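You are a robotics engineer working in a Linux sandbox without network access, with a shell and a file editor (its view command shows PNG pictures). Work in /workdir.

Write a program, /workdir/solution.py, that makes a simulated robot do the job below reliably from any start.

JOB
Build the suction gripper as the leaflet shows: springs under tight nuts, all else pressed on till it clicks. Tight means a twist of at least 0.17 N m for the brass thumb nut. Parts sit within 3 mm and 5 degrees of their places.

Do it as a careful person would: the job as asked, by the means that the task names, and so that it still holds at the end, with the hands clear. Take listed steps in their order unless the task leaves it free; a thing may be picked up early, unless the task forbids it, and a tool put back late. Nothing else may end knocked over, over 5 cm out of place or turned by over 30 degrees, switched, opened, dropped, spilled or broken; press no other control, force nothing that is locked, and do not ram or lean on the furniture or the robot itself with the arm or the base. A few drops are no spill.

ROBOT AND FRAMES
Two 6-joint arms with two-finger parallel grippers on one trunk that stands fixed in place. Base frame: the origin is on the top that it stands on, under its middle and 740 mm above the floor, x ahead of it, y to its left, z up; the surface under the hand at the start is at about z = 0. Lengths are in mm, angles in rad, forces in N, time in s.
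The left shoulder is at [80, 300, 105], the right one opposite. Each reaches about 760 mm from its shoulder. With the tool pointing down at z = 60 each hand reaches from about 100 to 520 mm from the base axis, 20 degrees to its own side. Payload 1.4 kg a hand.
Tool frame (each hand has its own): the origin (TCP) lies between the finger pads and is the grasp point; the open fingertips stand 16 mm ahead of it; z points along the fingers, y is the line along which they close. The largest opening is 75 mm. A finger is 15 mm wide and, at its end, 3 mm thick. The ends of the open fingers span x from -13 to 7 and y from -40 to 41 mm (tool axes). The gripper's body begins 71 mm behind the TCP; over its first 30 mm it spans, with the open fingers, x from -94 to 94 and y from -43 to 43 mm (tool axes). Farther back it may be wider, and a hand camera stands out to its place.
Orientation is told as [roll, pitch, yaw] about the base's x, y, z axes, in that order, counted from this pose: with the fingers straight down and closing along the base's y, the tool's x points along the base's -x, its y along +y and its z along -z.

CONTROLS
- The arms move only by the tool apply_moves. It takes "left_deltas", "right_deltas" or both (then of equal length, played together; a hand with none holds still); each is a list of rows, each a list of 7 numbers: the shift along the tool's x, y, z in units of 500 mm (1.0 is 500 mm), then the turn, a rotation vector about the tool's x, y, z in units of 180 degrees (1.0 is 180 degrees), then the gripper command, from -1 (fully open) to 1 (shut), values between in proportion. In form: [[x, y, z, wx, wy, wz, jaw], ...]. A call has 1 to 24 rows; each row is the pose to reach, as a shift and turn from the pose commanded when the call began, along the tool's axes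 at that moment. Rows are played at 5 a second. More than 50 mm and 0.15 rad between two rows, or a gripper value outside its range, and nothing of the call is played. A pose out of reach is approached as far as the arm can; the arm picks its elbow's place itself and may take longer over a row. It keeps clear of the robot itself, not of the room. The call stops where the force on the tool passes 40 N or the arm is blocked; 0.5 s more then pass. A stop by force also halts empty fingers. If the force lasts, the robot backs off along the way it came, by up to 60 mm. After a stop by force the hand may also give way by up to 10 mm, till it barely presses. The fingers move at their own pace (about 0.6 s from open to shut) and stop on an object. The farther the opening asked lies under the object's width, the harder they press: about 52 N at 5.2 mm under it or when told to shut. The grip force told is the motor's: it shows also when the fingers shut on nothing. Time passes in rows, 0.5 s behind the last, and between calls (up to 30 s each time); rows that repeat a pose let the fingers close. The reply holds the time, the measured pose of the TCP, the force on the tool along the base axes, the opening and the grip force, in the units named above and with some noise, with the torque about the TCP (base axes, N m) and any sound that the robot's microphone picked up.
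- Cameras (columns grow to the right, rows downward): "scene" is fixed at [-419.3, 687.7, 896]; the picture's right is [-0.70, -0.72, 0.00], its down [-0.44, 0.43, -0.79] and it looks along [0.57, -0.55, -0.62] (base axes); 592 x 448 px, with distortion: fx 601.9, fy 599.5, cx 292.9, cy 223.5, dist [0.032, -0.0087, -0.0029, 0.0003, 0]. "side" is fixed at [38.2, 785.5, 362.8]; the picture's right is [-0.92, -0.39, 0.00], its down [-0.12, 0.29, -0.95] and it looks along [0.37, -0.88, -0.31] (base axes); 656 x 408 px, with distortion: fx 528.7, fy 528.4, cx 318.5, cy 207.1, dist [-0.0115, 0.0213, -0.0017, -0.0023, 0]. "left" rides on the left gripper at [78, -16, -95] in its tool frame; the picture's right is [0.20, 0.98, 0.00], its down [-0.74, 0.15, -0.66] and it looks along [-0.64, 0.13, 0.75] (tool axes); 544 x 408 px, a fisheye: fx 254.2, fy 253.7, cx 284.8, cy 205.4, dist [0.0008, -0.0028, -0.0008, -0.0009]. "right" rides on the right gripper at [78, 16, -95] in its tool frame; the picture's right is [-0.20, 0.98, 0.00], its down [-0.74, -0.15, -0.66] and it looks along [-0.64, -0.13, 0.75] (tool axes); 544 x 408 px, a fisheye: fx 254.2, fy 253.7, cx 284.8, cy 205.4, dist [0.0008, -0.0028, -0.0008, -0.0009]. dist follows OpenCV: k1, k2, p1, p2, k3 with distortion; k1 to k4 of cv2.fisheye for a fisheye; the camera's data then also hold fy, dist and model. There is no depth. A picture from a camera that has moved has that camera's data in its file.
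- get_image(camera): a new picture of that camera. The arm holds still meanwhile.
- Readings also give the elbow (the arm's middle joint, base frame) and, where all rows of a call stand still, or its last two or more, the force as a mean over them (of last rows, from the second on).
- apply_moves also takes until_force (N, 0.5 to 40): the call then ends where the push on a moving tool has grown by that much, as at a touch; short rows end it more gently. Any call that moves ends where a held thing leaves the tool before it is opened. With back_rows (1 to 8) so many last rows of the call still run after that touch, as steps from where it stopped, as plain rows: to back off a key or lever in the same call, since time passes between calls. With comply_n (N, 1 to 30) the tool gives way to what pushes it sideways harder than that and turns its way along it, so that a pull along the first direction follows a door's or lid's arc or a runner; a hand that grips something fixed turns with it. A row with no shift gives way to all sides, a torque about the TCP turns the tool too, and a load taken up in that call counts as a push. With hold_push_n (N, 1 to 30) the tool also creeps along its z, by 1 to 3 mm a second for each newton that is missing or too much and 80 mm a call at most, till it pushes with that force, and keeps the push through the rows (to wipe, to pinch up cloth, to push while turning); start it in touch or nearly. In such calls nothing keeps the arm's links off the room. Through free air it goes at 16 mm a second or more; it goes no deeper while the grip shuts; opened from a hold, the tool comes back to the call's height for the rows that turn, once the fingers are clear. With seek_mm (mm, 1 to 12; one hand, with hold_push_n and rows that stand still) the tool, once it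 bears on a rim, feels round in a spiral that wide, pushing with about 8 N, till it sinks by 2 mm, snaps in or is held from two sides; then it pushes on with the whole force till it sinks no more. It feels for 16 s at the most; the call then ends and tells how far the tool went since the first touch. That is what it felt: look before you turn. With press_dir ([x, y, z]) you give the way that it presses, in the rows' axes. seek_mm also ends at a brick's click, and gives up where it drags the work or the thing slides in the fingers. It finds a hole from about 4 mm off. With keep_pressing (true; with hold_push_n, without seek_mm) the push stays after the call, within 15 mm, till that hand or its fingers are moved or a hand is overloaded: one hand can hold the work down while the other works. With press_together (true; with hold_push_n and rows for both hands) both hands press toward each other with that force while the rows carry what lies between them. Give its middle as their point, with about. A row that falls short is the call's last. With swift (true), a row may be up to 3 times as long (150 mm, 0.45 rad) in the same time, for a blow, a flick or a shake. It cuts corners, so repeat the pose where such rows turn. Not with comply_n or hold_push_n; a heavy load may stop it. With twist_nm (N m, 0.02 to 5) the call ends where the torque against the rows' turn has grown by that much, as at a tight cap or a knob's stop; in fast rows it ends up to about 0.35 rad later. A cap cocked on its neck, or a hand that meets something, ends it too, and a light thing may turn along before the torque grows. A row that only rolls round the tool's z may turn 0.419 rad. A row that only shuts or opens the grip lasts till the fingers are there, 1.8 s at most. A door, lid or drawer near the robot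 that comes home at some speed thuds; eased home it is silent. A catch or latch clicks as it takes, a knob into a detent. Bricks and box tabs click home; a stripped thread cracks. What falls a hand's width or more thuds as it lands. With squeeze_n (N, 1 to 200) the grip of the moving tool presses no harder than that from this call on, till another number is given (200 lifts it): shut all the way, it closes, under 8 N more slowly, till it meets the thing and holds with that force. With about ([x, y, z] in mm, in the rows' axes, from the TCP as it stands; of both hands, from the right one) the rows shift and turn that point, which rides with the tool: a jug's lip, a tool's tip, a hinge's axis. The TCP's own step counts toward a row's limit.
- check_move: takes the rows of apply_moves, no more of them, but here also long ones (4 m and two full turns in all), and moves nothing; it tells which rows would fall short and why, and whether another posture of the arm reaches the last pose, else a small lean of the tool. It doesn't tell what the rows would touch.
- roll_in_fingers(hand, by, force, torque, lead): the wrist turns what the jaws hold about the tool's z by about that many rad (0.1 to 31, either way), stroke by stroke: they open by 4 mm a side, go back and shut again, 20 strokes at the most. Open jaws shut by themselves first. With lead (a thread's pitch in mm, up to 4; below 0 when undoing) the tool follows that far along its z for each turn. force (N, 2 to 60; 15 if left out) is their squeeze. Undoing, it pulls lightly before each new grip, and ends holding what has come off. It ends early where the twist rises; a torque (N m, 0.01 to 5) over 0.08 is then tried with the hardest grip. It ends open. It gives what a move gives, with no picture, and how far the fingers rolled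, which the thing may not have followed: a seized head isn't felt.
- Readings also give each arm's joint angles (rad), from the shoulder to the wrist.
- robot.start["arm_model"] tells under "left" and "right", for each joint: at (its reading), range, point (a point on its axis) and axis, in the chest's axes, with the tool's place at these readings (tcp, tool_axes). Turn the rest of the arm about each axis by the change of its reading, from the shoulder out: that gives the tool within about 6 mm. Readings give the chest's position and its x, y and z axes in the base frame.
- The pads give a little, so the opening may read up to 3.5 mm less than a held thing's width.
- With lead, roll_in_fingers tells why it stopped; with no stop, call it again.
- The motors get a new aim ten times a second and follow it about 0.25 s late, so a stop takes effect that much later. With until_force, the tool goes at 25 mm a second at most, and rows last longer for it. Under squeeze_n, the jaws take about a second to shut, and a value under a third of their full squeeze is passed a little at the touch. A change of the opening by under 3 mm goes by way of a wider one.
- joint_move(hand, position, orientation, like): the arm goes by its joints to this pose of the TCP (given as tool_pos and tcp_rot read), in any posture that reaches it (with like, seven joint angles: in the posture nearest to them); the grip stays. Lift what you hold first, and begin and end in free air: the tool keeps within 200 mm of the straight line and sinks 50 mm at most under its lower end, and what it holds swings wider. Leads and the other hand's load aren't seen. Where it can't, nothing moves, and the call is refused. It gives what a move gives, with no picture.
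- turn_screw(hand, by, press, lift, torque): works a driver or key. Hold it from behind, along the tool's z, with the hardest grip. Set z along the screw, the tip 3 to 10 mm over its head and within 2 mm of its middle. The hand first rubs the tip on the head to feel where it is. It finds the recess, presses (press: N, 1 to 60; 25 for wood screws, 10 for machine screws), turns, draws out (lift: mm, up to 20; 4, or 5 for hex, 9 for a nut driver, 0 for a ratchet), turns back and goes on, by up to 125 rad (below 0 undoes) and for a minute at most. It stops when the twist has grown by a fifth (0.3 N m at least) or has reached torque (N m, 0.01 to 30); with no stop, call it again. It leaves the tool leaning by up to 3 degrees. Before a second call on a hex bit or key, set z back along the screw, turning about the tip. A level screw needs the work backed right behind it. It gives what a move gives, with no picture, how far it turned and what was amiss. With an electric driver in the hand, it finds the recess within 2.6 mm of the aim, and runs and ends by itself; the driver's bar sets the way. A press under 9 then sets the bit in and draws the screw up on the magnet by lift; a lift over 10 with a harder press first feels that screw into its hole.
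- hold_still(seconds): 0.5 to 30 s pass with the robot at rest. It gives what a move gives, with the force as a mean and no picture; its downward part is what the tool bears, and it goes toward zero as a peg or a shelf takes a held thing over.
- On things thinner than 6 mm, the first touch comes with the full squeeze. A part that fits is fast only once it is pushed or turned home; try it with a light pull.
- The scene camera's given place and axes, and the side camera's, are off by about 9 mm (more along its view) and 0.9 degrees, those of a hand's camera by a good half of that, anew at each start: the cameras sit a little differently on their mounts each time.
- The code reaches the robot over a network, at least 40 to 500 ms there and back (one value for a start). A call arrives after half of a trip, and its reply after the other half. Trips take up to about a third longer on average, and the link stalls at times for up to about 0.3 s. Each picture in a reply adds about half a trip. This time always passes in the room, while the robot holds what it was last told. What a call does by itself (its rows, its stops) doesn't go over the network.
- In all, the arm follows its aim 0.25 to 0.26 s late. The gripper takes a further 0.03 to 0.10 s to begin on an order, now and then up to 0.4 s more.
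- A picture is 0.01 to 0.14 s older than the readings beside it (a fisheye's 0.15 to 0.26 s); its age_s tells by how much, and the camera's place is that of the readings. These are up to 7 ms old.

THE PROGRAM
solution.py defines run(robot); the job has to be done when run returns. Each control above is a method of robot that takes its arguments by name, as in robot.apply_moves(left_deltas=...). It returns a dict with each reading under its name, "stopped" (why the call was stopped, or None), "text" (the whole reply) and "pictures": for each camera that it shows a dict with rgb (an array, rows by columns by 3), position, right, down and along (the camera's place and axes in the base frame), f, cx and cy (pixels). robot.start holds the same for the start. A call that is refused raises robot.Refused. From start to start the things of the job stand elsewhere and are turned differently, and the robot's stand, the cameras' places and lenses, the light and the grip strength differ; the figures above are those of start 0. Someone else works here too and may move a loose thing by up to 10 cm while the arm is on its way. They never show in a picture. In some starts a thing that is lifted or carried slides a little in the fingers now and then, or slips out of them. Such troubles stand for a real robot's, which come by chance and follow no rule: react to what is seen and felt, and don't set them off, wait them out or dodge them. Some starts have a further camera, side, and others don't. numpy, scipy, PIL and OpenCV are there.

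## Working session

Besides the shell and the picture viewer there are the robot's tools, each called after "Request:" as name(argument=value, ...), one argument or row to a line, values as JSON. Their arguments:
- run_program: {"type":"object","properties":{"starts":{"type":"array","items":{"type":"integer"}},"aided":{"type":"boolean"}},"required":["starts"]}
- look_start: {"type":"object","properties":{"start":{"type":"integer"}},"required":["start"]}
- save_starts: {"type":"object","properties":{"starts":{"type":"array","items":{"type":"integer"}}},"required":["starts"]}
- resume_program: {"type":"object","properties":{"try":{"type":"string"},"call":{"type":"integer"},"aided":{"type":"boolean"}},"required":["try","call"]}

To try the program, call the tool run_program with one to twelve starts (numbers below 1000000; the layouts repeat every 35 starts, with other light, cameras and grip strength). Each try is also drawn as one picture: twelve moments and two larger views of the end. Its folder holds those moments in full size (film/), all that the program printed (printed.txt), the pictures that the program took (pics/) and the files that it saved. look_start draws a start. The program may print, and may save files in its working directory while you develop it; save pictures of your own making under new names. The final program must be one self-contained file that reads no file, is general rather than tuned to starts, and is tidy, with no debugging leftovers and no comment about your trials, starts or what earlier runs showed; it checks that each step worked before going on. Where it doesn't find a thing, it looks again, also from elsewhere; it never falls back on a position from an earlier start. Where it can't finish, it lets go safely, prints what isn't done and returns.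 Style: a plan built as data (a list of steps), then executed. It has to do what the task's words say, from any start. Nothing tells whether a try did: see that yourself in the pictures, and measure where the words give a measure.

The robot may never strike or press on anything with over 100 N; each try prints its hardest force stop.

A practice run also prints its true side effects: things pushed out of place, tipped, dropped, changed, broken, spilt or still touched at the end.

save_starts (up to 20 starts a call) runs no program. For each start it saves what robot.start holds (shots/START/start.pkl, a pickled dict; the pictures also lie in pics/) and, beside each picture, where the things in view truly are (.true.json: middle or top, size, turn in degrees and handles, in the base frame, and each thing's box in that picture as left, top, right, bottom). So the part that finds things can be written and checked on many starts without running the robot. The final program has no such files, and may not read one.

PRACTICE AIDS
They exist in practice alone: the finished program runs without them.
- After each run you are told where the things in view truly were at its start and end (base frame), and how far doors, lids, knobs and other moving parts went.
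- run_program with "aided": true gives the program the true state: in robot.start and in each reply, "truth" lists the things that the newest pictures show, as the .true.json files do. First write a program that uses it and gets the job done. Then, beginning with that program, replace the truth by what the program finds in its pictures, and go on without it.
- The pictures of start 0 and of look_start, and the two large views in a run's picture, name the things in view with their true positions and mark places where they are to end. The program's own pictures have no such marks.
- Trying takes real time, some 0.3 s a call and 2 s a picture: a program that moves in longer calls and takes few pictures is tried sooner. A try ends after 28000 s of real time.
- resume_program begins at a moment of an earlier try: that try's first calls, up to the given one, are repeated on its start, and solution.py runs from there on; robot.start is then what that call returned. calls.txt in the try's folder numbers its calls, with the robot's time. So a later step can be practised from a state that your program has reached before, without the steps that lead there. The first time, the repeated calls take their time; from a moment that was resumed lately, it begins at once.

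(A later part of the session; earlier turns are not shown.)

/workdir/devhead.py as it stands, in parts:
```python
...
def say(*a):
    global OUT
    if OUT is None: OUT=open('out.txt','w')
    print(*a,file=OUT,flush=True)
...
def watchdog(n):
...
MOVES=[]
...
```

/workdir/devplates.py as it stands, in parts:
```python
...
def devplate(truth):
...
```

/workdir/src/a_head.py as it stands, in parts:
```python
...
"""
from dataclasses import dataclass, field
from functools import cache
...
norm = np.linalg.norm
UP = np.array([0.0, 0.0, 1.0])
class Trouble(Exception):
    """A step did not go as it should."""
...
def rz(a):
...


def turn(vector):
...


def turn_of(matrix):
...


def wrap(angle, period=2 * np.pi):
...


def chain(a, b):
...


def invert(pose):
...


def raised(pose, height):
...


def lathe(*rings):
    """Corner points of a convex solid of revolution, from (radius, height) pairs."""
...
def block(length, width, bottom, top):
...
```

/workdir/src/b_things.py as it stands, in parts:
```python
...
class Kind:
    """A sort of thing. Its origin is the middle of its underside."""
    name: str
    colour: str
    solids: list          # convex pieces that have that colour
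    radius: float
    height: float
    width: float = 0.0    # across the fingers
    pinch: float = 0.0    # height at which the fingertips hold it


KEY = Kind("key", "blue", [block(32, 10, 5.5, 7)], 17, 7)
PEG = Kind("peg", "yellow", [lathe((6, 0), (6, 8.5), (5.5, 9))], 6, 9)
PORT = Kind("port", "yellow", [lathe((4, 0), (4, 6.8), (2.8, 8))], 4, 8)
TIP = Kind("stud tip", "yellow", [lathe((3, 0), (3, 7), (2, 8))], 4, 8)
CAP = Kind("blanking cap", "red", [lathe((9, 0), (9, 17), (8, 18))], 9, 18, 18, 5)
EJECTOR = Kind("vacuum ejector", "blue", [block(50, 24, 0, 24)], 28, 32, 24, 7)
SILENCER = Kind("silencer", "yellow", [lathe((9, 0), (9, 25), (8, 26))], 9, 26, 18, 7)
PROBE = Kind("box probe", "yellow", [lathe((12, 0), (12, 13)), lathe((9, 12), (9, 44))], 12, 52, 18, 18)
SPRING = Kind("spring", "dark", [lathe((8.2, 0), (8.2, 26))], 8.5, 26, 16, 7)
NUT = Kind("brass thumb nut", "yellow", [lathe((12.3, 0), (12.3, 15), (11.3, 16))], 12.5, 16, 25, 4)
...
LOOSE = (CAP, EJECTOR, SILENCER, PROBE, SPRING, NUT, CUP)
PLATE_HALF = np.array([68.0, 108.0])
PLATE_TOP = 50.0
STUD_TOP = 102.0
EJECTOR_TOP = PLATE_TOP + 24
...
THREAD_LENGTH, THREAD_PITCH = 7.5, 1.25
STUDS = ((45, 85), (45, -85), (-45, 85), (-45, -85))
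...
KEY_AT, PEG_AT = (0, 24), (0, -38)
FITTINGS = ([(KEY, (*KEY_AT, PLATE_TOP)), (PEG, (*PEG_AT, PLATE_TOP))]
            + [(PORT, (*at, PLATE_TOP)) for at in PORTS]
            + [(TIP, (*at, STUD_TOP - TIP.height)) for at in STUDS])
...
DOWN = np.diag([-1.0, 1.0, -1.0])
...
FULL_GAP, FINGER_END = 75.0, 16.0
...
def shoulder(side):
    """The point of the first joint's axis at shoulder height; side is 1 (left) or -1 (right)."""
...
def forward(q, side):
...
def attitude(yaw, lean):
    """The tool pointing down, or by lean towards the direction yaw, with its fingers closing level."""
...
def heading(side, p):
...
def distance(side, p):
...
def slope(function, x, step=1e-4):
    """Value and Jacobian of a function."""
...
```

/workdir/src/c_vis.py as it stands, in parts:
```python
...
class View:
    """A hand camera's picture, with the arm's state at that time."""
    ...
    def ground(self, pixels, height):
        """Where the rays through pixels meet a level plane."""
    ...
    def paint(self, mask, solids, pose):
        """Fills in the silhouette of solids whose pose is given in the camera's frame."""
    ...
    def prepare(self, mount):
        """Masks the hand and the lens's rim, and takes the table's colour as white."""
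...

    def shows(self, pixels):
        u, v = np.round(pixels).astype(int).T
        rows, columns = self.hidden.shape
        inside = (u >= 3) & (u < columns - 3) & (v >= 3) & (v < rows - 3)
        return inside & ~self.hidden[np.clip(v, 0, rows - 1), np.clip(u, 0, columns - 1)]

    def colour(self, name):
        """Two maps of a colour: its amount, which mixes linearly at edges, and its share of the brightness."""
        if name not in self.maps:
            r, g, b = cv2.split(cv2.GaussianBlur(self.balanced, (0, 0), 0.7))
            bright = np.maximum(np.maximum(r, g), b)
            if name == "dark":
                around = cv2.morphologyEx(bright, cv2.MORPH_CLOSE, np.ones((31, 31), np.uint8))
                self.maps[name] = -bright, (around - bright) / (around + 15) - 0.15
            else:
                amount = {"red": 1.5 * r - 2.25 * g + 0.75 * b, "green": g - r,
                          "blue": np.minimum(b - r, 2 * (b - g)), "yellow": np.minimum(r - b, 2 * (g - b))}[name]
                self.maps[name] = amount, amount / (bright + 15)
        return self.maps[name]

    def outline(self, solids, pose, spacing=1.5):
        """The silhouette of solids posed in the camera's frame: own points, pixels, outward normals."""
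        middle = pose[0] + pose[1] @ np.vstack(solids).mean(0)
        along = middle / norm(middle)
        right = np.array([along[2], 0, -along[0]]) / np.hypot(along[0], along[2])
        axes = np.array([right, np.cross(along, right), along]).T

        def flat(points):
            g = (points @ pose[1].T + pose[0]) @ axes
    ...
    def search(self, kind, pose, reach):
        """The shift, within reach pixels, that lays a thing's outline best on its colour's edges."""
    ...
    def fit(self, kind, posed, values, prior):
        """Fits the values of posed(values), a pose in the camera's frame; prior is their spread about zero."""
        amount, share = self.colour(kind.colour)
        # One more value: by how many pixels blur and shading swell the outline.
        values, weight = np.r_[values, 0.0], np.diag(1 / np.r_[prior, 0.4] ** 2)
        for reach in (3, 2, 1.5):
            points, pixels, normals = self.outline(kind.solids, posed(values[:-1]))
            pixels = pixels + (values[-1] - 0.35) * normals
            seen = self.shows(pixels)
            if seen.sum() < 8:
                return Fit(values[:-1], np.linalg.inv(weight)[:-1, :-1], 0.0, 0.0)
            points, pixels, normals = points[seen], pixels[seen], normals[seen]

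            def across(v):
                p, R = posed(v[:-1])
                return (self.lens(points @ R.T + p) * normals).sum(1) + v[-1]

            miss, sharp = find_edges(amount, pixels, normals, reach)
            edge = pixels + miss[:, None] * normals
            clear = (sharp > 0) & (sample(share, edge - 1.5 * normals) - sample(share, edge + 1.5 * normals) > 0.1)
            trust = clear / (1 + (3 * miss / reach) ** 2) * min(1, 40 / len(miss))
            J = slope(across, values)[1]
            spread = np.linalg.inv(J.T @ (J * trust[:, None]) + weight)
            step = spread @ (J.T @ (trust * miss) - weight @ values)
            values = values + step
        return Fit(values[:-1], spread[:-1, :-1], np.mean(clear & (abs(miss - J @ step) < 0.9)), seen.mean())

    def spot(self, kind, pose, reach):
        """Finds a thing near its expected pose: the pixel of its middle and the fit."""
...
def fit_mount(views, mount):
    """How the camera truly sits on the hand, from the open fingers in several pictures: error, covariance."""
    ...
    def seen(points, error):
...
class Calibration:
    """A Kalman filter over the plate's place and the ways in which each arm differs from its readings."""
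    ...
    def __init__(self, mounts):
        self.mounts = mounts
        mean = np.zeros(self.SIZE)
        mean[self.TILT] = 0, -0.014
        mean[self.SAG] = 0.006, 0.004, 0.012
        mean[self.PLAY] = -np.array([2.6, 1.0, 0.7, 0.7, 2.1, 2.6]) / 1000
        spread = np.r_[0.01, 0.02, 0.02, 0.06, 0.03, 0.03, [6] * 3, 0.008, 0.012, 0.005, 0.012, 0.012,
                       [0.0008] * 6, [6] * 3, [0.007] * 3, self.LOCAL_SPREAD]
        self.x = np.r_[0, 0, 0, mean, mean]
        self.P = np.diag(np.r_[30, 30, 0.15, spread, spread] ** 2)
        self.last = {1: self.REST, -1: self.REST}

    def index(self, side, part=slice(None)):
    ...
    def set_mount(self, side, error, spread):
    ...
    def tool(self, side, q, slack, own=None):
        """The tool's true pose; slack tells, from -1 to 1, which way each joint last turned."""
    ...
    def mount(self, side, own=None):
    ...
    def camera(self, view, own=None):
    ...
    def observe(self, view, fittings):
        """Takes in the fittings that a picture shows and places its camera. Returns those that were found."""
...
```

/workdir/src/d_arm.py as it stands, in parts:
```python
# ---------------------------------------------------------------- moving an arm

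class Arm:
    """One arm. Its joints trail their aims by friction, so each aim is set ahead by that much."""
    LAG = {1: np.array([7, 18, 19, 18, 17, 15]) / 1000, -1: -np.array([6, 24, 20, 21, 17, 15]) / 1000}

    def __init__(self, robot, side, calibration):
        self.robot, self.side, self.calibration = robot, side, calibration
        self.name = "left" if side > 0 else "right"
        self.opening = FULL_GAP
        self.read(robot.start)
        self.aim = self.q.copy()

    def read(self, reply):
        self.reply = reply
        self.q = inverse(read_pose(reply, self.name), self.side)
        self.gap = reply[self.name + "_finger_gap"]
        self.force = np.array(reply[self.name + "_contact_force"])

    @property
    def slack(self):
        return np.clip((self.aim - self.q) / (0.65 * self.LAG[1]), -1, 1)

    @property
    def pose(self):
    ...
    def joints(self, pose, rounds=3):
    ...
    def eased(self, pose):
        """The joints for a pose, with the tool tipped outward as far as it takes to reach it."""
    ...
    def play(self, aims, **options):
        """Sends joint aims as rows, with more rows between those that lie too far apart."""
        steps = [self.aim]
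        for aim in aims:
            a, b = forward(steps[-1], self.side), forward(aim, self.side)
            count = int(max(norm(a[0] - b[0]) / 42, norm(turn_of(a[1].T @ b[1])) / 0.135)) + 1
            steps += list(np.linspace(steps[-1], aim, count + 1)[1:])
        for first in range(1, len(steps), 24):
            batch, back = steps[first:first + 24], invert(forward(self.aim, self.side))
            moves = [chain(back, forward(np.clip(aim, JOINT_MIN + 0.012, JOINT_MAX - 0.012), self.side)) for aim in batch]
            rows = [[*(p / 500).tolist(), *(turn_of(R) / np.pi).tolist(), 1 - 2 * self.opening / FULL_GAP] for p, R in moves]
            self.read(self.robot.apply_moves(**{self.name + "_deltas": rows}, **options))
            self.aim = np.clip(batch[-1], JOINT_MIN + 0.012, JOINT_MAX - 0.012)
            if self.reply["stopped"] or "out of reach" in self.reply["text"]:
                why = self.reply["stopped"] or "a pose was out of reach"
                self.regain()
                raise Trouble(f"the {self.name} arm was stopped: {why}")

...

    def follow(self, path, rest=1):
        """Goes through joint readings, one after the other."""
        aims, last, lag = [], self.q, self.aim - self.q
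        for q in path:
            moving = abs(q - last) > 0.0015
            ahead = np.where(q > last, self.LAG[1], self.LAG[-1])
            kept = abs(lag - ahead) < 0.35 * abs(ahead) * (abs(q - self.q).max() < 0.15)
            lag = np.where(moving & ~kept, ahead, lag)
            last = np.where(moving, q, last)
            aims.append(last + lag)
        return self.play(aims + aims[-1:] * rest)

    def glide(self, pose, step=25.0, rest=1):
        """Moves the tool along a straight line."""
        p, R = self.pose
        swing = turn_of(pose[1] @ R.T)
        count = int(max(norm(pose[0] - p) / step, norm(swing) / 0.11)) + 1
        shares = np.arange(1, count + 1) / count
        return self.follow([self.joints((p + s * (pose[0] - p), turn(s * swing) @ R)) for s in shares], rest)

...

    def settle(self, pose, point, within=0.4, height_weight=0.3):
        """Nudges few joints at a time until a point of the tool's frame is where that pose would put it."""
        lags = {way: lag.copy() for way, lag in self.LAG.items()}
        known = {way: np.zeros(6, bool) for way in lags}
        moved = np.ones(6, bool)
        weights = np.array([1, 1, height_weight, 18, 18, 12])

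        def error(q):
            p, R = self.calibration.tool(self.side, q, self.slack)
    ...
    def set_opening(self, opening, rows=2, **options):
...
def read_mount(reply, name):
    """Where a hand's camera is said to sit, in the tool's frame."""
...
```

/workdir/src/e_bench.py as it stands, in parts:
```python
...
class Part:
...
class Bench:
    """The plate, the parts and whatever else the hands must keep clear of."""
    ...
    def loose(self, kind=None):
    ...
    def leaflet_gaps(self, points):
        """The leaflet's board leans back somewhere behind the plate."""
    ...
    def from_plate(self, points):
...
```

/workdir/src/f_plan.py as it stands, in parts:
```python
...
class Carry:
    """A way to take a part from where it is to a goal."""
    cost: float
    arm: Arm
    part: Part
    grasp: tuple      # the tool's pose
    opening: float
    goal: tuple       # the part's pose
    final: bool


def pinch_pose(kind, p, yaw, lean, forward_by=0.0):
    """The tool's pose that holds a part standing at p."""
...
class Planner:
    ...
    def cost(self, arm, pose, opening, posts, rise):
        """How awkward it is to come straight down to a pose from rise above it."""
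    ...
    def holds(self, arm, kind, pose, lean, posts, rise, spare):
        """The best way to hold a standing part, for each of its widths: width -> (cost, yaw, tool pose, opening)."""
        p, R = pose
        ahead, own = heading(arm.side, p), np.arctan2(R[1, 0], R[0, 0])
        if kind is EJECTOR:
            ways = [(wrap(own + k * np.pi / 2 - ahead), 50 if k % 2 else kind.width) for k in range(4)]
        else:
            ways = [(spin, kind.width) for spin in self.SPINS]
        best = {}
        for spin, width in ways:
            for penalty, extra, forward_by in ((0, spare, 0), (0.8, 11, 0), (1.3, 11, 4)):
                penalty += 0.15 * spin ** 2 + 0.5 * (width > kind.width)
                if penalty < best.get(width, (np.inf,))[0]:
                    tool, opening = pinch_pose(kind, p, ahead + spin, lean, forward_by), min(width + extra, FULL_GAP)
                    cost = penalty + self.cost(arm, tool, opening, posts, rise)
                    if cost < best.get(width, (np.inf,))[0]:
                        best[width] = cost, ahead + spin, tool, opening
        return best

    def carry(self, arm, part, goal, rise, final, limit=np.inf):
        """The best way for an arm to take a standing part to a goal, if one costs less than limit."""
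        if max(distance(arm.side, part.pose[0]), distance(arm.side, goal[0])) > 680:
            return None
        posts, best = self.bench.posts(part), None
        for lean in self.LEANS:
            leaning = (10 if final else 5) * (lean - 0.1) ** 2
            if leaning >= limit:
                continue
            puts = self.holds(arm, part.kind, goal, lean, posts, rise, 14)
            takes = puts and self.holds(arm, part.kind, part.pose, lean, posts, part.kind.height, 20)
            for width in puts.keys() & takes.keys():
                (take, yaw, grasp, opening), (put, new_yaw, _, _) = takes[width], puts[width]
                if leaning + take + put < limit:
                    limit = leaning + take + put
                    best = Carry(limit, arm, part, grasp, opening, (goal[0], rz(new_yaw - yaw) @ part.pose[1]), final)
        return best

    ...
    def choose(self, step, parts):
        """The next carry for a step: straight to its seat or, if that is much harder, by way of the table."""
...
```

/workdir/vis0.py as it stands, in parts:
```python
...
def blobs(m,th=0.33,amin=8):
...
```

```bash
cd /workdir; python3 - <<'E'
s=open('src/c_vis.py').read()
s=s.replace('''    def shows(self''','''    def behind(self, things):
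        """The same view without what lies behind some (solids, pose) pairs."""
        mask = np.zeros(self.hidden.shape, np.uint8)
        for solids, pose in things:
            pose = chain(invert(self.camera), pose)
            self.paint(mask, [solid for solid in solids if (solid @ pose[1][2] + pose[0][2]).min() > 5], pose)
        view = copy(self)
        view.hidden = self.hidden | (cv2.dilate(mask, np.ones((3, 3), np.uint8)) > 0)
        return view

    def shows(self''')
s=s.replace('''    def outline(self''','''    def blobs(self, colour):
        """The pixels at the hearts of a colour's patches, and the patches' half widths there."""
        mask = ((self.colour(colour)[1] > 0.2) & ~self.hidden).astype(np.uint8)
        cv2.drawContours(mask, cv2.findContours(mask, cv2.RETR_EXTERNAL, cv2.CHAIN_APPROX_SIMPLE)[0], -1, 1, -1)
        depth = cv2.GaussianBlur(cv2.distanceTransform(mask, cv2.DIST_L2, 5), (0, 0), 1.5)
        peaks = (depth == cv2.dilate(depth, np.ones((11, 11), np.uint8))) & (depth > 1.3)
        pixels = cv2.connectedComponentsWithStats(peaks.astype(np.uint8))[3][1:]
        return pixels, depth[tuple(np.round(pixels).astype(int).T[::-1])] + 1

    def outline(self''')
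s=s.replace('''                around = cv2.morphologyEx(bright, cv2.MORPH_CLOSE, np.ones((31, 31), np.uint8))
''','''                bright = cv2.morphologyEx(bright, cv2.MORPH_OPEN, cv2.getStructuringElement(cv2.MORPH_ELLIPSE, (5, 5)))
                around = cv2.morphologyEx(bright, cv2.MORPH_CLOSE, np.ones((45, 45), np.uint8))
''')
s=s.replace('''            seen = self.shows(pixels)
            if seen.sum()''','''            seen = self.shows(pixels) & (points[:, 2] <= kind.coloured)
            if seen.sum()''')
s=s.replace("abs(miss - J @ step) < 0.9)), seen.mean())","abs(miss - J @ step) < 0.9)), visible)").replace("            seen = self.shows(pixels) & (points","            visible = self.shows(pixels).mean()\n            seen = self.shows(pixels) & (points")
s=s.replace("np.r_[30, 30, 0.15, spread","np.r_[30, 30, 0.06, spread")
open('src/c_vis.py','w').write(s)
s=open('src/a_head.py').read()
s=s.replace('from dataclasses import dataclass, field','from copy import copy, deepcopy\nfrom dataclasses import dataclass')
open('src/a_head.py','w').write(s)
s=open('src/b_things.py').read()
s=s.replace("fingertips hold it\n","fingertips hold it\n    coloured: float = 99  # height up to which its outline has that colour\n")
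s=s.replace("12, 52, 18, 18)","12, 52, 18, 18, 43)")
s=s.replace("[lathe((8.2, 0), (8.2, 26))]","[lathe((8, 0), (8, 2)), lathe((7.2, 1), (7.2, 25)), lathe((8.2, 23), (8.2, 26))]")
open('src/b_things.py','w').write(s)

s=open('src/d_arm.py').read()
s=s.replace('''        steps = [self.aim]
''','''        steps, pace = [self.aim], 3.2 if options.get("swift") else 1
''').replace("/ 0.135)) + 1","/ 0.135) / pace) + 1")
s=s.replace("def follow(self, path, rest=1):","def follow(self, path, rest=1, load=None, **options):").replace('"""Goes through joint readings, one after the other."""','"""Goes through joint readings, one after the other, pushing with a load on the way if one is given."""')
s=s.replace('''            aims.append(last + lag)
        return self.play(aims + aims[-1:] * rest)
''','''            aims.append(last + lag + (0 if load is None else self.strain(q, PAD, load)))
        self.play(aims + aims[-1:] * rest, **options)

    def strain(self, q, point, force):
        """How far beyond q the aims must lie for a point of the tool's frame to push with a force."""
        return slope(lambda x: chain(forward(x, self.side), (point, DOWN))[0] / 1000, q)[1].T @ force / self.STIFFNESS
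''')
s=s.replace('''17, 15]) / 1000}
''','''17, 15]) / 1000}
    STIFFNESS = np.array([80, 80, 80, 10, 10, 10])    # N m / rad
''')
a=s.index("    def glide("); b=s.index("    def settle(")
s=s[:a]+'''    def line(self, start, end, step=33.0):
        """Joint readings along a straight line, bent where it would pass close by the arm's base."""
        turns = [turn_of(rz(-heading(self.side, p)) @ R @ DOWN) for p, R in (start, end)]
        nearest = min(220, distance(self.side, start[0]), distance(self.side, end[0]))
        sweep = heading(self.side, end[0]) - heading(self.side, start[0])
        count = int(max(norm(end[0] - start[0]) / step, norm(turns[1] - turns[0] + sweep * UP) / 0.115)) + 1
        path = []
        for share in np.arange(1, count + 1) / count:
            p = start[0] + share * (end[0] - start[0])
            outward = rz(heading(self.side, p))
            p = p + outward[:, 0] * max(nearest - distance(self.side, p), 0)
            path.append(self.eased((p, outward @ turn(turns[0] + share * (turns[1] - turns[0])) @ DOWN)))
        return path

    def glide(self, pose, step=25.0):
        self.follow(self.line(self.pose, pose, step))

    def travel(self, pose):
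        """Goes up, across above everything on the bench, and down to a pose."""
        start = self.pose
        up, over = (raised(end, max(TRAVEL_HEIGHT - end[0][2], 0)) for end in (start, pose))
        path = []
        for a, b, step in ((start, up, 22), (up, over, 36), (over, pose, 25)):
            if norm(a[0] - b[0]) > 2 or not np.allclose(a[1], b[1]):
                path += self.line(a, b, step)
                path += path[-1:]
        self.follow(path or [self.q])

'''+s[b:]
s=s.replace('''# ---------------------------------------------------------------- moving an arm
''','''# ---------------------------------------------------------------- moving an arm

TRAVEL_HEIGHT = 160.0
PAD = np.array([-1.5, 0.0, 10.0])

''')
open('src/d_arm.py','w').write(s)

s=open('src/e_bench.py').read().rstrip()+'''

    def fittings(self):
        """The plate's marks that no part covers yet, the ejector's port among them once it is on."""
        on = [part for part in self.parts if part.seat]
        marks = FITTINGS + [(PORT, (*KEY_AT, EJECTOR_TOP)) for part in on if part.kind is EJECTOR]
        covered = [part.seat for part in on] + [(*part.seat[:2], STUD_TOP - TIP.height) for part in on if part.kind is NUT]
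        return [(kind, at) for kind, at in marks if at not in covered] + [
            (part.kind, part.seat) for part in on if part.kind in (CAP, SILENCER, NUT)]

    def screens(self):
        """What can hide a part on the table: the plate, in tiles, and all that stands on it."""
        on_plate = self.calibration.on_plate
        tile = block(PLATE_HALF[1] / 2, PLATE_HALF[0], PLATE_TOP - 10, PLATE_TOP)
        return ([([tile], on_plate((*(PLATE_HALF * at), 0))) for at in product((-0.5, 0.5), (-0.75, -0.25, 0.25, 0.75))]
                + [([lathe((4, PLATE_TOP), (4, STUD_TOP))], on_plate((*at, 0))) for at in STUDS]
                + [(part.kind.solids, part.pose) for part in self.parts if part.seat])

    def guess_plate(self, view):
        """Tries blue and yellow patches as key and peg. Yields how many fittings agree, and the plate's place."""
        keys, pegs = (view.ground(view.blobs(kind.colour)[0], PLATE_TOP + kind.height) for kind in (KEY, PEG))
        for key, peg in product(keys, pegs):
            if abs(norm(key - peg) - (KEY_AT[1] - PEG_AT[1])) < 14 and norm(key - view.camera[0]) < 430:
                yaw = wrap(np.arctan2(key[1] - peg[1], key[0] - peg[0]) - np.pi / 2)
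                trial = deepcopy(self.calibration)
                trial.x[:3] = *(key - rz(yaw) @ (*KEY_AT, 0))[:2], yaw
                yield len(trial.observe(copy(view), FITTINGS)), trial.x[:3]

    def sightings(self, view, known):
        """Parts that a picture seems to show, other than the known ones."""
        rest = view.behind([(part.kind.solids, part.pose) for part in known])
        for colour in dict.fromkeys(kind.colour for kind in LOOSE):
            for pixel, half_width in zip(*rest.blobs(colour)):
                guesses = []
                for kind in (kind for kind in LOOSE if kind.colour == colour):
                    middle = view.ground(pixel, kind.height / 2)
                    scale = view.focal[0] / norm(middle - view.camera[0])
                    if scale < 0.6 or not 0.3 < half_width / scale / kind.width < 0.9 or not self.may_hold(middle):
                        continue
                    for yaw in np.arange(6 if kind is EJECTOR else 1) * np.pi / 6:
                        part = Part(kind, (middle * (1, 1, 0), rz(yaw)))
                        part.pose, fit = locate(view, part, 2 + 0.3 * scale * max(kind.height, kind.radius))
                        if fit.visible > 0.5 and fit.support > 0.5:
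                            guesses.append((fit.support, part))
                if guesses:
                    yield max(guesses, key=lambda guess: guess[0])[1]

    def may_hold(self, p):
        """Whether a loose part can be there."""
        return (self.leaflet_gaps(p[None])[0] > -15 and norm(p[:2]) > 62
                and min(distance(1, p), distance(-1, p)) > 60 and (abs(self.from_plate(p)[:2]) > PLATE_HALF - 12).any())

    def judge(self, part, views):
        """How well the pictures bear a part out, and how much they count. Takes its pose from them."""
        found = []
        for view in sorted((view for view in views if view.shows(view.pixel(part.middle))),
                           key=lambda view: norm(part.middle - view.camera[0]))[:6]:
            far = norm(part.middle - view.camera[0])
            if far < 440:
                pose, fit = locate(view, part, 2 + 6 * view.focal[0] / far)
                if fit.visible > 0.5:
                    found.append((fit.support, fit.visible ** 2 * (300 / far) ** 2, far, pose))
        if not found:
            return 0.0, 0.0
        support, weight, far, pose = max(found, key=lambda f: f[0] ** 4 * f[1])
        if support > 0.5 and far < max(1.3 * part.seen_from, 240):
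            part.pose, part.seen_from = pose, far
        supports, weights = np.array([f[:2] for f in found]).T
        return (supports @ weights / weights.sum() + support) / 2, weights.sum()

    def update(self, views):
        """Drops the loose parts that are gone from their places and adds those that are new."""
        views = [view.behind(self.screens()) for view in views]
        for part in self.loose():
            score, weight = self.judge(part, views)
            if weight > 0.8 and score < 0.3:
                self.parts.remove(part)
        new = []
        for view in views:
            for part in self.sightings(view, self.loose() + [part for score, part in new if score > 0.85]):
                if not any(other.kind is part.kind and norm(other.middle - part.middle) < 5 for _, other in new):
                    score, weight = self.judge(part, views)
                    new.append((score - 0.1 / (weight + 0.1), part))
        for score, part in sorted(new, key=lambda pair: -pair[0]):
            if score > 0.5 and all(norm((part.middle - other.middle)[:2]) > 0.45 * (part.kind.width + other.kind.width)
                                   for other in self.loose()):
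                self.parts.append(part)


def locate(view, part, reach):
    """Fits a resting part's place to a picture: its pose and the fit."""
    middle, back = part.middle, invert(view.camera)
    shift = view.search(part.kind, chain(back, part.pose), reach)
    found = view.ground(view.pixel(middle) + shift, middle[2])

    def posed(v):
        return chain((found + (v[0], v[1], 0), rz(v[2])), (part.pose[0] - middle, part.pose[1]))

    turnable = part.kind is EJECTOR or abs(part.pose[1][2, 2]) < 0.9
    fit = view.fit(part.kind, lambda v: chain(back, posed(v)), (0, 0, 0), (10, 10, 0.4 if turnable else 1e-4))
    return posed(fit.values), fit


'''
open('src/e_bench.py','w').write(s)
E
cat > src/g_work.py <<'E'
# ---------------------------------------------------------------- the work

class Builder:
    # Places to look from: heading towards the middle of the bench, distance from the arm's base, height.
    SURVEY = ((-0.15, 380, 180), (0.45, 380, 180), (1.0, 380, 180), (1.15, 190, 175), (0.1, 190, 175),
              (-0.95, 190, 175), (-0.7, 380, 180))
    PARKED = (-0.7, 250, 175)
    # Places to look at the plate from: forward and sideways of its middle, height, spin.
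    STUDY = ((-10, 30, 160, -1.2), (20, -40, 165, -0.4), (-60, 30, 165, 0), (30, 20, 160, 0.4), (-10, -30, 160, 1.2))

    def __init__(self, robot):
        self.calibration = Calibration({1: read_mount(robot.start, "left"), -1: read_mount(robot.start, "right")})
        self.bench = Bench(self.calibration)
        self.arms = [Arm(robot, side, self.calibration) for side in (1, -1)]
        self.planner = Planner(self.bench, self.arms)
        self.arm = None       # the one at work
        self.held = None      # the part in its fingers
        self.grip = None      # that part's pose in the tool's frame

    # ------------------------------------------------------------ looking

    def use(self, arm):
        """Parks the arm that is at work, unless it is the one to go on with."""
        if self.arm not in (None, arm):
            self.arm.travel(self.lookout(*self.PARKED))
        self.arm = arm

    def lookout(self, inward, far, height, spin=0.0):
        outward = rz(-self.arm.side * inward)
        return shoulder(self.arm.side) * (1, 1, 0) + outward @ (far, 0, height), outward @ attitude(spin, 0)

    def overlook(self, target, ahead, aside, height, spin):
        """Brings the camera over a place, as far as the arm reaches."""
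        side = self.arm.side
        p = target + rz(heading(side, target)) @ (ahead, aside, 0)
        self.arm.travel(self.lookout(-side * heading(side, p), np.clip(distance(side, p), 170, 480), height, spin))

    def take_in(self, view):
        """Places a picture's camera, correcting the calibration by the fittings in view."""
        view.prepare(self.calibration.mount(view.side))
        view.camera = self.calibration.camera(view)
        screens = [(self.held.kind.solids, chain(self.arm.pose, self.grip))] if self.held else []
        self.calibration.observe(view.behind(screens), self.bench.fittings())
        view.camera = self.calibration.camera(view)
        return view

    def look(self):
        return self.take_in(self.arm.look())

    def survey(self):
        """Finds the cameras' mounts, the plate, the arms' errors and the loose parts."""
        views = []
        for arm in self.arms:
            self.use(arm)
            own = []
            for place in self.SURVEY:
                arm.travel(self.lookout(*place))
                own.append(arm.look())
            self.calibration.set_mount(arm.side, *fit_mount(own, self.calibration.mounts[arm.side]))
            views += own
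        self.find_plate(views)
        for view in views:
            self.take_in(view)
        for arm in reversed(self.arms):
            self.use(arm)
            for place in self.STUDY:
                self.overlook(self.calibration.on_plate((0, 0, 0))[0], *place)
                views.append(self.look())
        for view in views:
            view.camera = self.calibration.camera(view)
        self.bench.update(views)

    def find_plate(self, views):
        for retry, (inward, far, arm) in enumerate(product((0.7, 0.2, 1.0, 0.45), (300, 400), self.arms)):
            guesses = []
            for view in views:
                view.prepare(self.calibration.mount(view.side))
                view.camera = self.calibration.camera(view)
                guesses += self.bench.guess_plate(view)
            agreeing, place = max(guesses, key=lambda guess: guess[0], default=(0, None))
            if agreeing >= 5:
                self.calibration.x[:3] = place
                return
            self.use(arm)
            arm.travel(self.lookout(inward, far, 165))
            views = [arm.look()]
        raise Trouble("the gripper plate was not found")

    # ------------------------------------------------------------ picking up and setting down

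    def pick(self, carry):
        arm, part = carry.arm, carry.part
        self.use(arm)
        planned = part.pose
        arm.opening = carry.opening
        arm.travel(raised(carry.grasp, PROBE.height + 28 - carry.grasp[0][2]))
        self.bench.update([self.look()])
        if part not in self.bench.parts:
            raise Trouble(f"the {part.kind.name} is no longer where it was seen")
        grasp = chain(part.pose, chain(invert(planned), carry.grasp))
        above = raised(grasp, part.kind.height - part.kind.pinch + 4)
        arm.glide(above)
        arm.settle(above, PAD, 1.5)
        arm.glide(grasp, 10)
        arm.settle(grasp, PAD, 1.2, 0.6)
        pose, fit = locate(self.look().behind(self.bench.screens()), part, 10)
        if fit.support > 0.45:
            part.pose = pose
        grip = chain(invert(arm.pose), part.pose)
        arm.set_opening(0, 5, squeeze_n=part.kind.squeeze)
        if abs(arm.gap + 1 - carry.width) > 4:
            raise Trouble(f"the fingers closed to {arm.gap} mm on the {part.kind.name}")
        self.held, self.grip = part, centred(grip, part.kind)
        self.check_grip(self.look())
        arm.glide(raised(arm.pose, 30), 10)

    def check_grip(self, view):
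        """Checks that the part is still between the fingers, and where."""
        kind, (p, R) = self.held.kind, self.grip
        if self.arm.gap < 0.6 * kind.width:
            self.held = None
            raise Trouble(f"the {kind.name} has slipped out of the fingers")

    def release(self):
        arm = self.arm
        arm.play([arm.q])
        arm.set_opening(min(arm.gap + 15, FULL_GAP))
        self.held = None

    def set_down(self, carry):
        arm, part = self.arm, carry.part
        arm.travel(self.holding(carry.goal, 25))
        self.check_grip(self.look())
        arm.glide(self.holding(carry.goal, -2), 8)
        part.pose = chain(arm.pose, self.grip)[0] * (1, 1, 0), carry.goal[1]
        part.relays += 1
        self.release()

    # ------------------------------------------------------------ putting parts on

    def holding(self, goal, height, offset=(0, 0)):
        """The tool's pose that has the held part at some height over a goal."""
        return chain((goal[0] + (*offset, height), goal[1]), invert(self.grip))

    def off(self, goal):
        """Where the held part is, counted from a goal."""
        return chain(self.arm.pose, self.grip)[0] - goal[0]

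    def push(self, goal, force, offset=(0, 0), stir=0.0):
        """Presses the held part down; a sideways force that goes round helps it over an edge."""
        q = self.arm.joints(self.holding(goal, self.off(goal)[2] - 1, offset))
        sideways = [stir * rz(angle)[:, 0] for angle in np.arange(7 if stir else 0)]
        self.arm.play([q + self.arm.strain(q, self.grip[0], side - force * UP) for side in [0, *sideways, 0, 0]])

    def slip_over(self, step, goal):
        """Gets the held part's hole over the pin, dabbing around it until the part sinks."""
        arm, misses = self.arm, []
        arm.travel(self.holding(goal, step.pin + 14))
        self.check_grip(self.look())
        for _ in range(12):
            offset = likeliest_offset(misses)
            above = self.holding(goal, step.pin + 4, offset)
            arm.glide(above, 6)
            arm.settle(above, self.grip[0], 0.6, 0.2)
            arm.glide(self.holding(goal, step.pin - 3, offset), 4)
            landed = self.off(goal)[:2]
            self.push(goal, 5, landed, 1.5)
            if self.off(goal)[2] < step.pin - 3.5:
                return
            misses.append(landed)
        raise Trouble(f"the {step.kind.name} did not go over its pin")

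    def press(self, step, goal):
        for force in (14, 22, 31):
            self.push(goal, force, self.off(goal)[:2])
            if self.arm.heard("snap", "click"):
                return
        raise Trouble(f"the {step.kind.name} did not click")

    def lower(self, step, goal, height=2.0):
        """Slides the held part down its stud."""
        self.arm.glide(self.holding(goal, max(height, step.pin - 14), self.off(goal)[:2] / 2), 4)
        for _ in range(4):
            if self.off(goal)[2] < step.pin - 11:
                self.arm.glide(self.holding(goal, height, self.off(goal)[:2]), 7)
            if self.off(goal)[2] < height + 4:
                return
            self.push(goal, 5, stir=2.0)
        raise Trouble(f"the {step.kind.name} stuck on its stud")

    def screw(self, step, seat):
        """Turns a nut down, stroke by stroke. The squeeze is such that the fingers slide once it is well tight."""
        arm, stroke = self.planner.stroke(step, seat)
        self.use(arm)
        arm.opening = NUT.width + 20
        arm.travel(self.calibration.tool(arm.side, stroke[0], 0))
        for count in range(40):
            arm.opening = 0
            arm.follow([arm.q] * 3 + stroke[1:], 3, -2 * UP, swift=True, squeeze_n=30)
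            twist = arm.twist
            arm.opening = NUT.width + 20
            if twist > 0.22:
                self.release()
                return
            arm.follow([arm.q] * 2 + stroke[-2::-1], 1, swift=True)
        raise Trouble("the nut did not come tight")

    def fit(self, step, carry):
        part, goal = carry.part, carry.goal
        self.slip_over(step, goal)
        if step.fasten == "press":
            self.press(step, goal)
        else:
            self.lower(step, goal, THREAD_LENGTH if step.fasten == "screw" else 2.0)
        self.release()
        part.pose, part.seat = goal, step.seat
        if step.fasten == "screw":
            self.screw(step, part)
        self.arm.glide(raised(self.arm.pose, STUD_TOP + 35 - self.arm.pose[0][2]), 15)
        self.inspect(part)

    def inspect(self, part):
        view = self.look()
        pixel, fit = view.spot(part.kind, part.pose, 8)
        return pixel - view.pixel(part.middle), fit.support, fit.visible

    def do(self, step):
        for _ in range(4):
            carry = self.planner.choose(step, self.bench.loose(step.kind))
            if not carry:
                raise Trouble(f"no {step.kind.name} within reach")
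            self.pick(carry)
            if carry.final:
                return self.fit(step, carry)
            self.set_down(carry)


def centred(grip, kind):
    """A part's pose in the tool's frame once the closing fingers have squared it."""
    p, R = grip
    axis = R[:, 2] * (1, 0, 1) / np.hypot(R[0, 2], R[2, 2])
    square = np.array([np.cross((0, 1, 0), axis), (0, 1, 0), axis]).T
    spin = np.arctan2(*(square.T @ R)[1::-1, 0])
    return p * (1, 0, 1), square @ rz(spin - (wrap(spin, np.pi / 2) if kind is EJECTOR else 0))


def likeliest_offset(misses):
    """Where a hole most likely is, given the offsets at which it was not."""
    grid = np.mgrid[-5:5.1:0.25, -5:5.1:0.25].reshape(2, -1).T
    odds = np.exp(-(grid ** 2).sum(1) / (2 * 1.6 ** 2))
    for miss in misses:
        odds *= 1 - 0.92 * np.exp(-((grid - miss) ** 2).sum(1) / (2 * 1.1 ** 2))
    return grid[odds.argmax()]


E
python3 - <<'E'
s=open('/workdir/src/f_plan.py').read()
s=s.replace("    opening: float\n","    width: float\n    opening: float\n").replace("part, grasp, opening, (goal","part, grasp, width, opening, (goal")
s=s.replace('''        return best


def leaflet_steps''','''        return best

    def stroke(self, step, nut):
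        """The arm and the joint readings for the longest clockwise stroke round a nut on its stud."""
        posts, p, ways = self.bench.posts(nut), nut.pose[0], []
        for arm, lean in product(self.arms, (0.2, 0.1, 0.3)):
            poses = [pinch_pose(NUT, p, heading(arm.side, p) + spin, lean) for spin in np.linspace(1.8, -1.8, 11)]
            costs = [self.cost(arm, pose, NUT.width + 20, posts, 0) for pose in poses]
            for first, last in product(range(11), repeat=2):
                if last > first + 1:
                    ways.append((last - first - max(costs[first:last + 1]) - abs(lean - 0.2), arm, poses[first:last + 1]))
        worth, arm, poses = max(ways, key=lambda way: way[0])
        if worth == -np.inf:
            raise Trouble("no arm can turn the nut")
        return arm, [arm.joints(pose) for pose in poses]


def leaflet_steps''')
open('/workdir/src/f_plan.py','w').write(s)
s=open('/workdir/src/b_things.py').read()
s=s.replace("has that colour\n\n","has that colour\n    squeeze: float = 200  # N\n\n")
s=s.replace("8.5, 26, 16, 7)","8.5, 26, 16, 7, squeeze=25)")
open('/workdir/src/b_things.py','w').write(s)
s=open('/workdir/src/d_arm.py').read()
s=s.replace('''_contact_force"])
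''','''_contact_force"])
        self.twist = reply[self.name + "_moment"][2]

    def heard(self, *sounds):
        return any(line.startswith("heard") and sound in line for line in self.reply["text"].split("\\n") for sound in sounds)
''')
open('/workdir/src/d_arm.py','w').write(s)
E
cat > dev.py <<'E'
VIEWS=[]; TRUTH=[None]; T0=time.time()
def _look(s):
    r=s.robot.get_image(camera=s.name); v=View(r['pictures'][s.name],s.side,s.q,s.slack,s.gap); v.truth=TRUTH[0]=r.get('truth'); v.n=len(VIEWS)
    f=sys._getframe(1); tag=[]
    for _ in range(4):
        tag.append('%s'%f.f_code.co_name); f=f.f_back
    tag=[t for t in tag if t not in('look','w')][0]; b=B[0]
    pic=dict(r['pictures'][s.name]); pic['rgb']=cv2.imencode('.png',pic['rgb'])[1]
    VIEWS.append(dict(pic=pic,side=s.side,q=s.q,slack=s.slack,gap=s.gap,truth=v.truth,tag=tag,move=len(MOVES),held=b.held and b.held.kind.name,grip=b.grip,parts=[(p.kind.name,p.pose,p.seat) for p in b.bench.parts]))
    return v
Arm.look=_look
_obs=Calibration.observe
def _o(s,v,f):
    b=s.tool(v.side,v.q,v.slack)[0]; r=_obs(s,v,f)
    if s is B[0].calibration:
        say('look',v.n,VIEWS[v.n]['tag'],len(r),s.tool(v.side,v.q,v.slack)[0]-b); VIEWS[v.n].update(camera=v.camera,mount=s.mount(v.side),plate=s.x[:3].copy())
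    return r
Calibration.observe=_o
def true_of(p):
    """estimated world point -> true frame, by way of the plate"""
    return B[0].bench.from_plate(p)+np.r_[PL[0],0] if PL[0] is not None else p
def nearest(kind,p):
    c=[t for t in TRUTH[0] or [] if t['name']==kind.name]
    if c:
        t=min(c,key=lambda t:norm(np.array(t['centre'])-true_of(p))); return 'true-est',np.array(t['centre'])-true_of(p),'tilt',t['tilt'],'yaw',t['yaw']
    return ()
def trace(cls,name,after=None,quiet=False):
    f=getattr(cls,name)
    def w(s,*a,**k):
        if not quiet: say('>>',name,*[x for x in a if isinstance(x,(Step,int,float,str,Trouble))],'%.0fs cpu %.0f'%(time.time()-T0,time.process_time()))
        r=f(s,*a,**k)
        if after: after(s,r,*a)
        return r
    setattr(cls,name,w)
def _map(s,r,*a):
    say('plate',s.calibration.x[:3],PL[0])
    for sg in(1,-1): o=s.calibration.own(sg); say(sg,o[:6]*57.3,o[6:9],o[20:23])
    TRUTH[0]=ROBOT[0].start.get('truth')
    for p in s.bench.parts: say('  map',p.kind.name,p.pose[0].round(),*nearest(p.kind,p.middle))
    say('COUNT',[len(s.bench.loose(k)) for k in LOOSE])
def _grip(s,r,*a):
    if s.held:
        p,R=chain(s.arm.pose,s.grip); say('grip',s.held.kind.name,s.grip[0],'tilt %.1f'%np.degrees(np.arccos(min(1,R[2,2]))),*nearest(s.held.kind,p+R[:,2]*s.held.kind.height/2),r)
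def _carry(s,c,*a):
    if c: say('carry',c.arm.name,c.part.kind.name,c.part.pose[0],'cost %.1f lean %.2f'%(c.cost,np.arcsin(-c.grasp[1][2,0])),c.opening,c.goal[0],c.final)
B=[None]; PL=[None]; ROBOT=[None]
trace(Builder,'survey',_map); trace(Builder,'check_grip',_grip,True); trace(Planner,'choose',_carry,True)
trace(Builder,'push',lambda s,r,*a:say('push',a[1],'from',a[2:3],'off',s.off(a[0])),True)
trace(Builder,'inspect',lambda s,r,p,*a:say('inspect',p.kind.name,r,*nearest(p.kind,p.middle)),True)
for n in('do','pick','set_down','slip_over','press','lower','screw'): trace(Builder,n)
_init=Builder.__init__
def _i(s,robot):
    B[0]=s; ROBOT[0]=robot; _init(s,robot)
    if robot.start.get('truth'): PL[0]=np.array(devplate(robot.start['truth']))
Builder.__init__=_i
def run(robot):
    watchdog(WATCH)
    try: main(robot)
    except BaseException: say(traceback.format_exc())
    finally: pickle.dump(VIEWS,open('views.pkl','wb')); pickle.dump(MOVES,open('moves.pkl','wb')); say('END %.0fs cpu %.0f'%(time.time()-T0,time.process_time()))
E
cat > m1.py <<'E'
WATCH=1500
def main(robot):
    b=Builder(robot); b.survey()
    for step in leaflet_steps(b.bench):
        try: b.do(step)
        except Trouble as e:
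            say('TROUBLE',e); b.release()
            b.arm.glide(raised(b.arm.pose,40)); b.bench.update([b.look()])
    b.use(None)
E
cat > mk.sh <<'E'
cat src/*.py devplates.py devhead.py dev.py "$@" > solution.py; python3 -m py_compile solution.py
E
sh mk.sh m1.py
```

```text
(no output)
```

Request:
run_program(
  starts=[0],
  aided=true,
)

```text
start 0: the program ran to its end; ended at 1184 s after 713 calls; force stops 0; side effects: none; picture: runs/012_start0/film.png
truly, at the start (base frame, mm): spring middle [467.0, 189.0, 13.0], turned 146.0 degrees; spring middle [338.0, 86.0, 13.0], turned 8.0 degrees; spring middle [472.0, 150.0, 13.0], turned 6.0 degrees; spring middle [524.0, 244.0, 13.0], turned 174.0 degrees; vacuum ejector middle [267.0, 346.0, 16.0], turned -85.0 degrees; silencer middle [526.0, -48.0, 13.0], turned 155.0 degrees; box probe middle [413.0, -222.0, 26.0], turned 116.0 degrees; blanking cap middle [213.0, -235.0, 9.0], turned -144.0 degrees; blanking cap middle [486.0, -305.0, 9.0], turned -180.0 degrees; brass thumb nut middle [364.0, 246.0, 8.0], turned -115.0 degrees; suction cup middle [468.0, -153.0, 19.0], turned -72.0 degrees; brass thumb nut middle [205.0, -21.0, 8.0], turned 35.0 degrees; suction cup middle [383.0, -380.0, 19.0], turned 17.0 degrees; brass thumb nut middle [294.0, 170.0, 8.0], turned -174.0 degrees; suction cup middle [387.0, -509.0, 19.0], turned -13.0 degrees; brass thumb nut middle [529.0, 287.0, 8.0], turned 157.0 degrees
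truly, at the end (base frame, mm): spring middle [295.0, -135.0, 63.0], turned 126.0 degrees; spring middle [385.0, -134.0, 63.0], turned -44.0 degrees; spring middle [296.0, 35.0, 63.0], turned -23.0 degrees; spring middle [524.0, 244.0, 13.0], turned 174.0 degrees; vacuum ejector middle [340.0, -26.0, 66.0], turned 90.0 degrees; silencer middle [340.0, -26.0, 87.0], turned 172.0 degrees; box probe middle [333.0, -97.0, 83.0], turned 141.0 degrees; blanking cap middle [390.0, -50.0, 59.0], turned -107.0 degrees; blanking cap middle [290.0, -50.0, 59.0], turned -131.0 degrees; brass thumb nut middle [385.0, 35.0, 84.0], turned -144.0 degrees; suction cup middle [305.0, -131.0, 117.0], turned -66.0 degrees; brass thumb nut middle [385.0, -135.0, 91.0], turned 11.0 degrees; suction cup middle [385.0, 35.0, 113.0], turned 78.0 degrees; brass thumb nut middle [295.0, 35.0, 84.0], turned 148.0 degrees; suction cup middle [295.0, 35.0, 113.0], turned 75.0 degrees; brass thumb nut middle [529.0, 287.0, 8.0], turned 157.0 degrees
```

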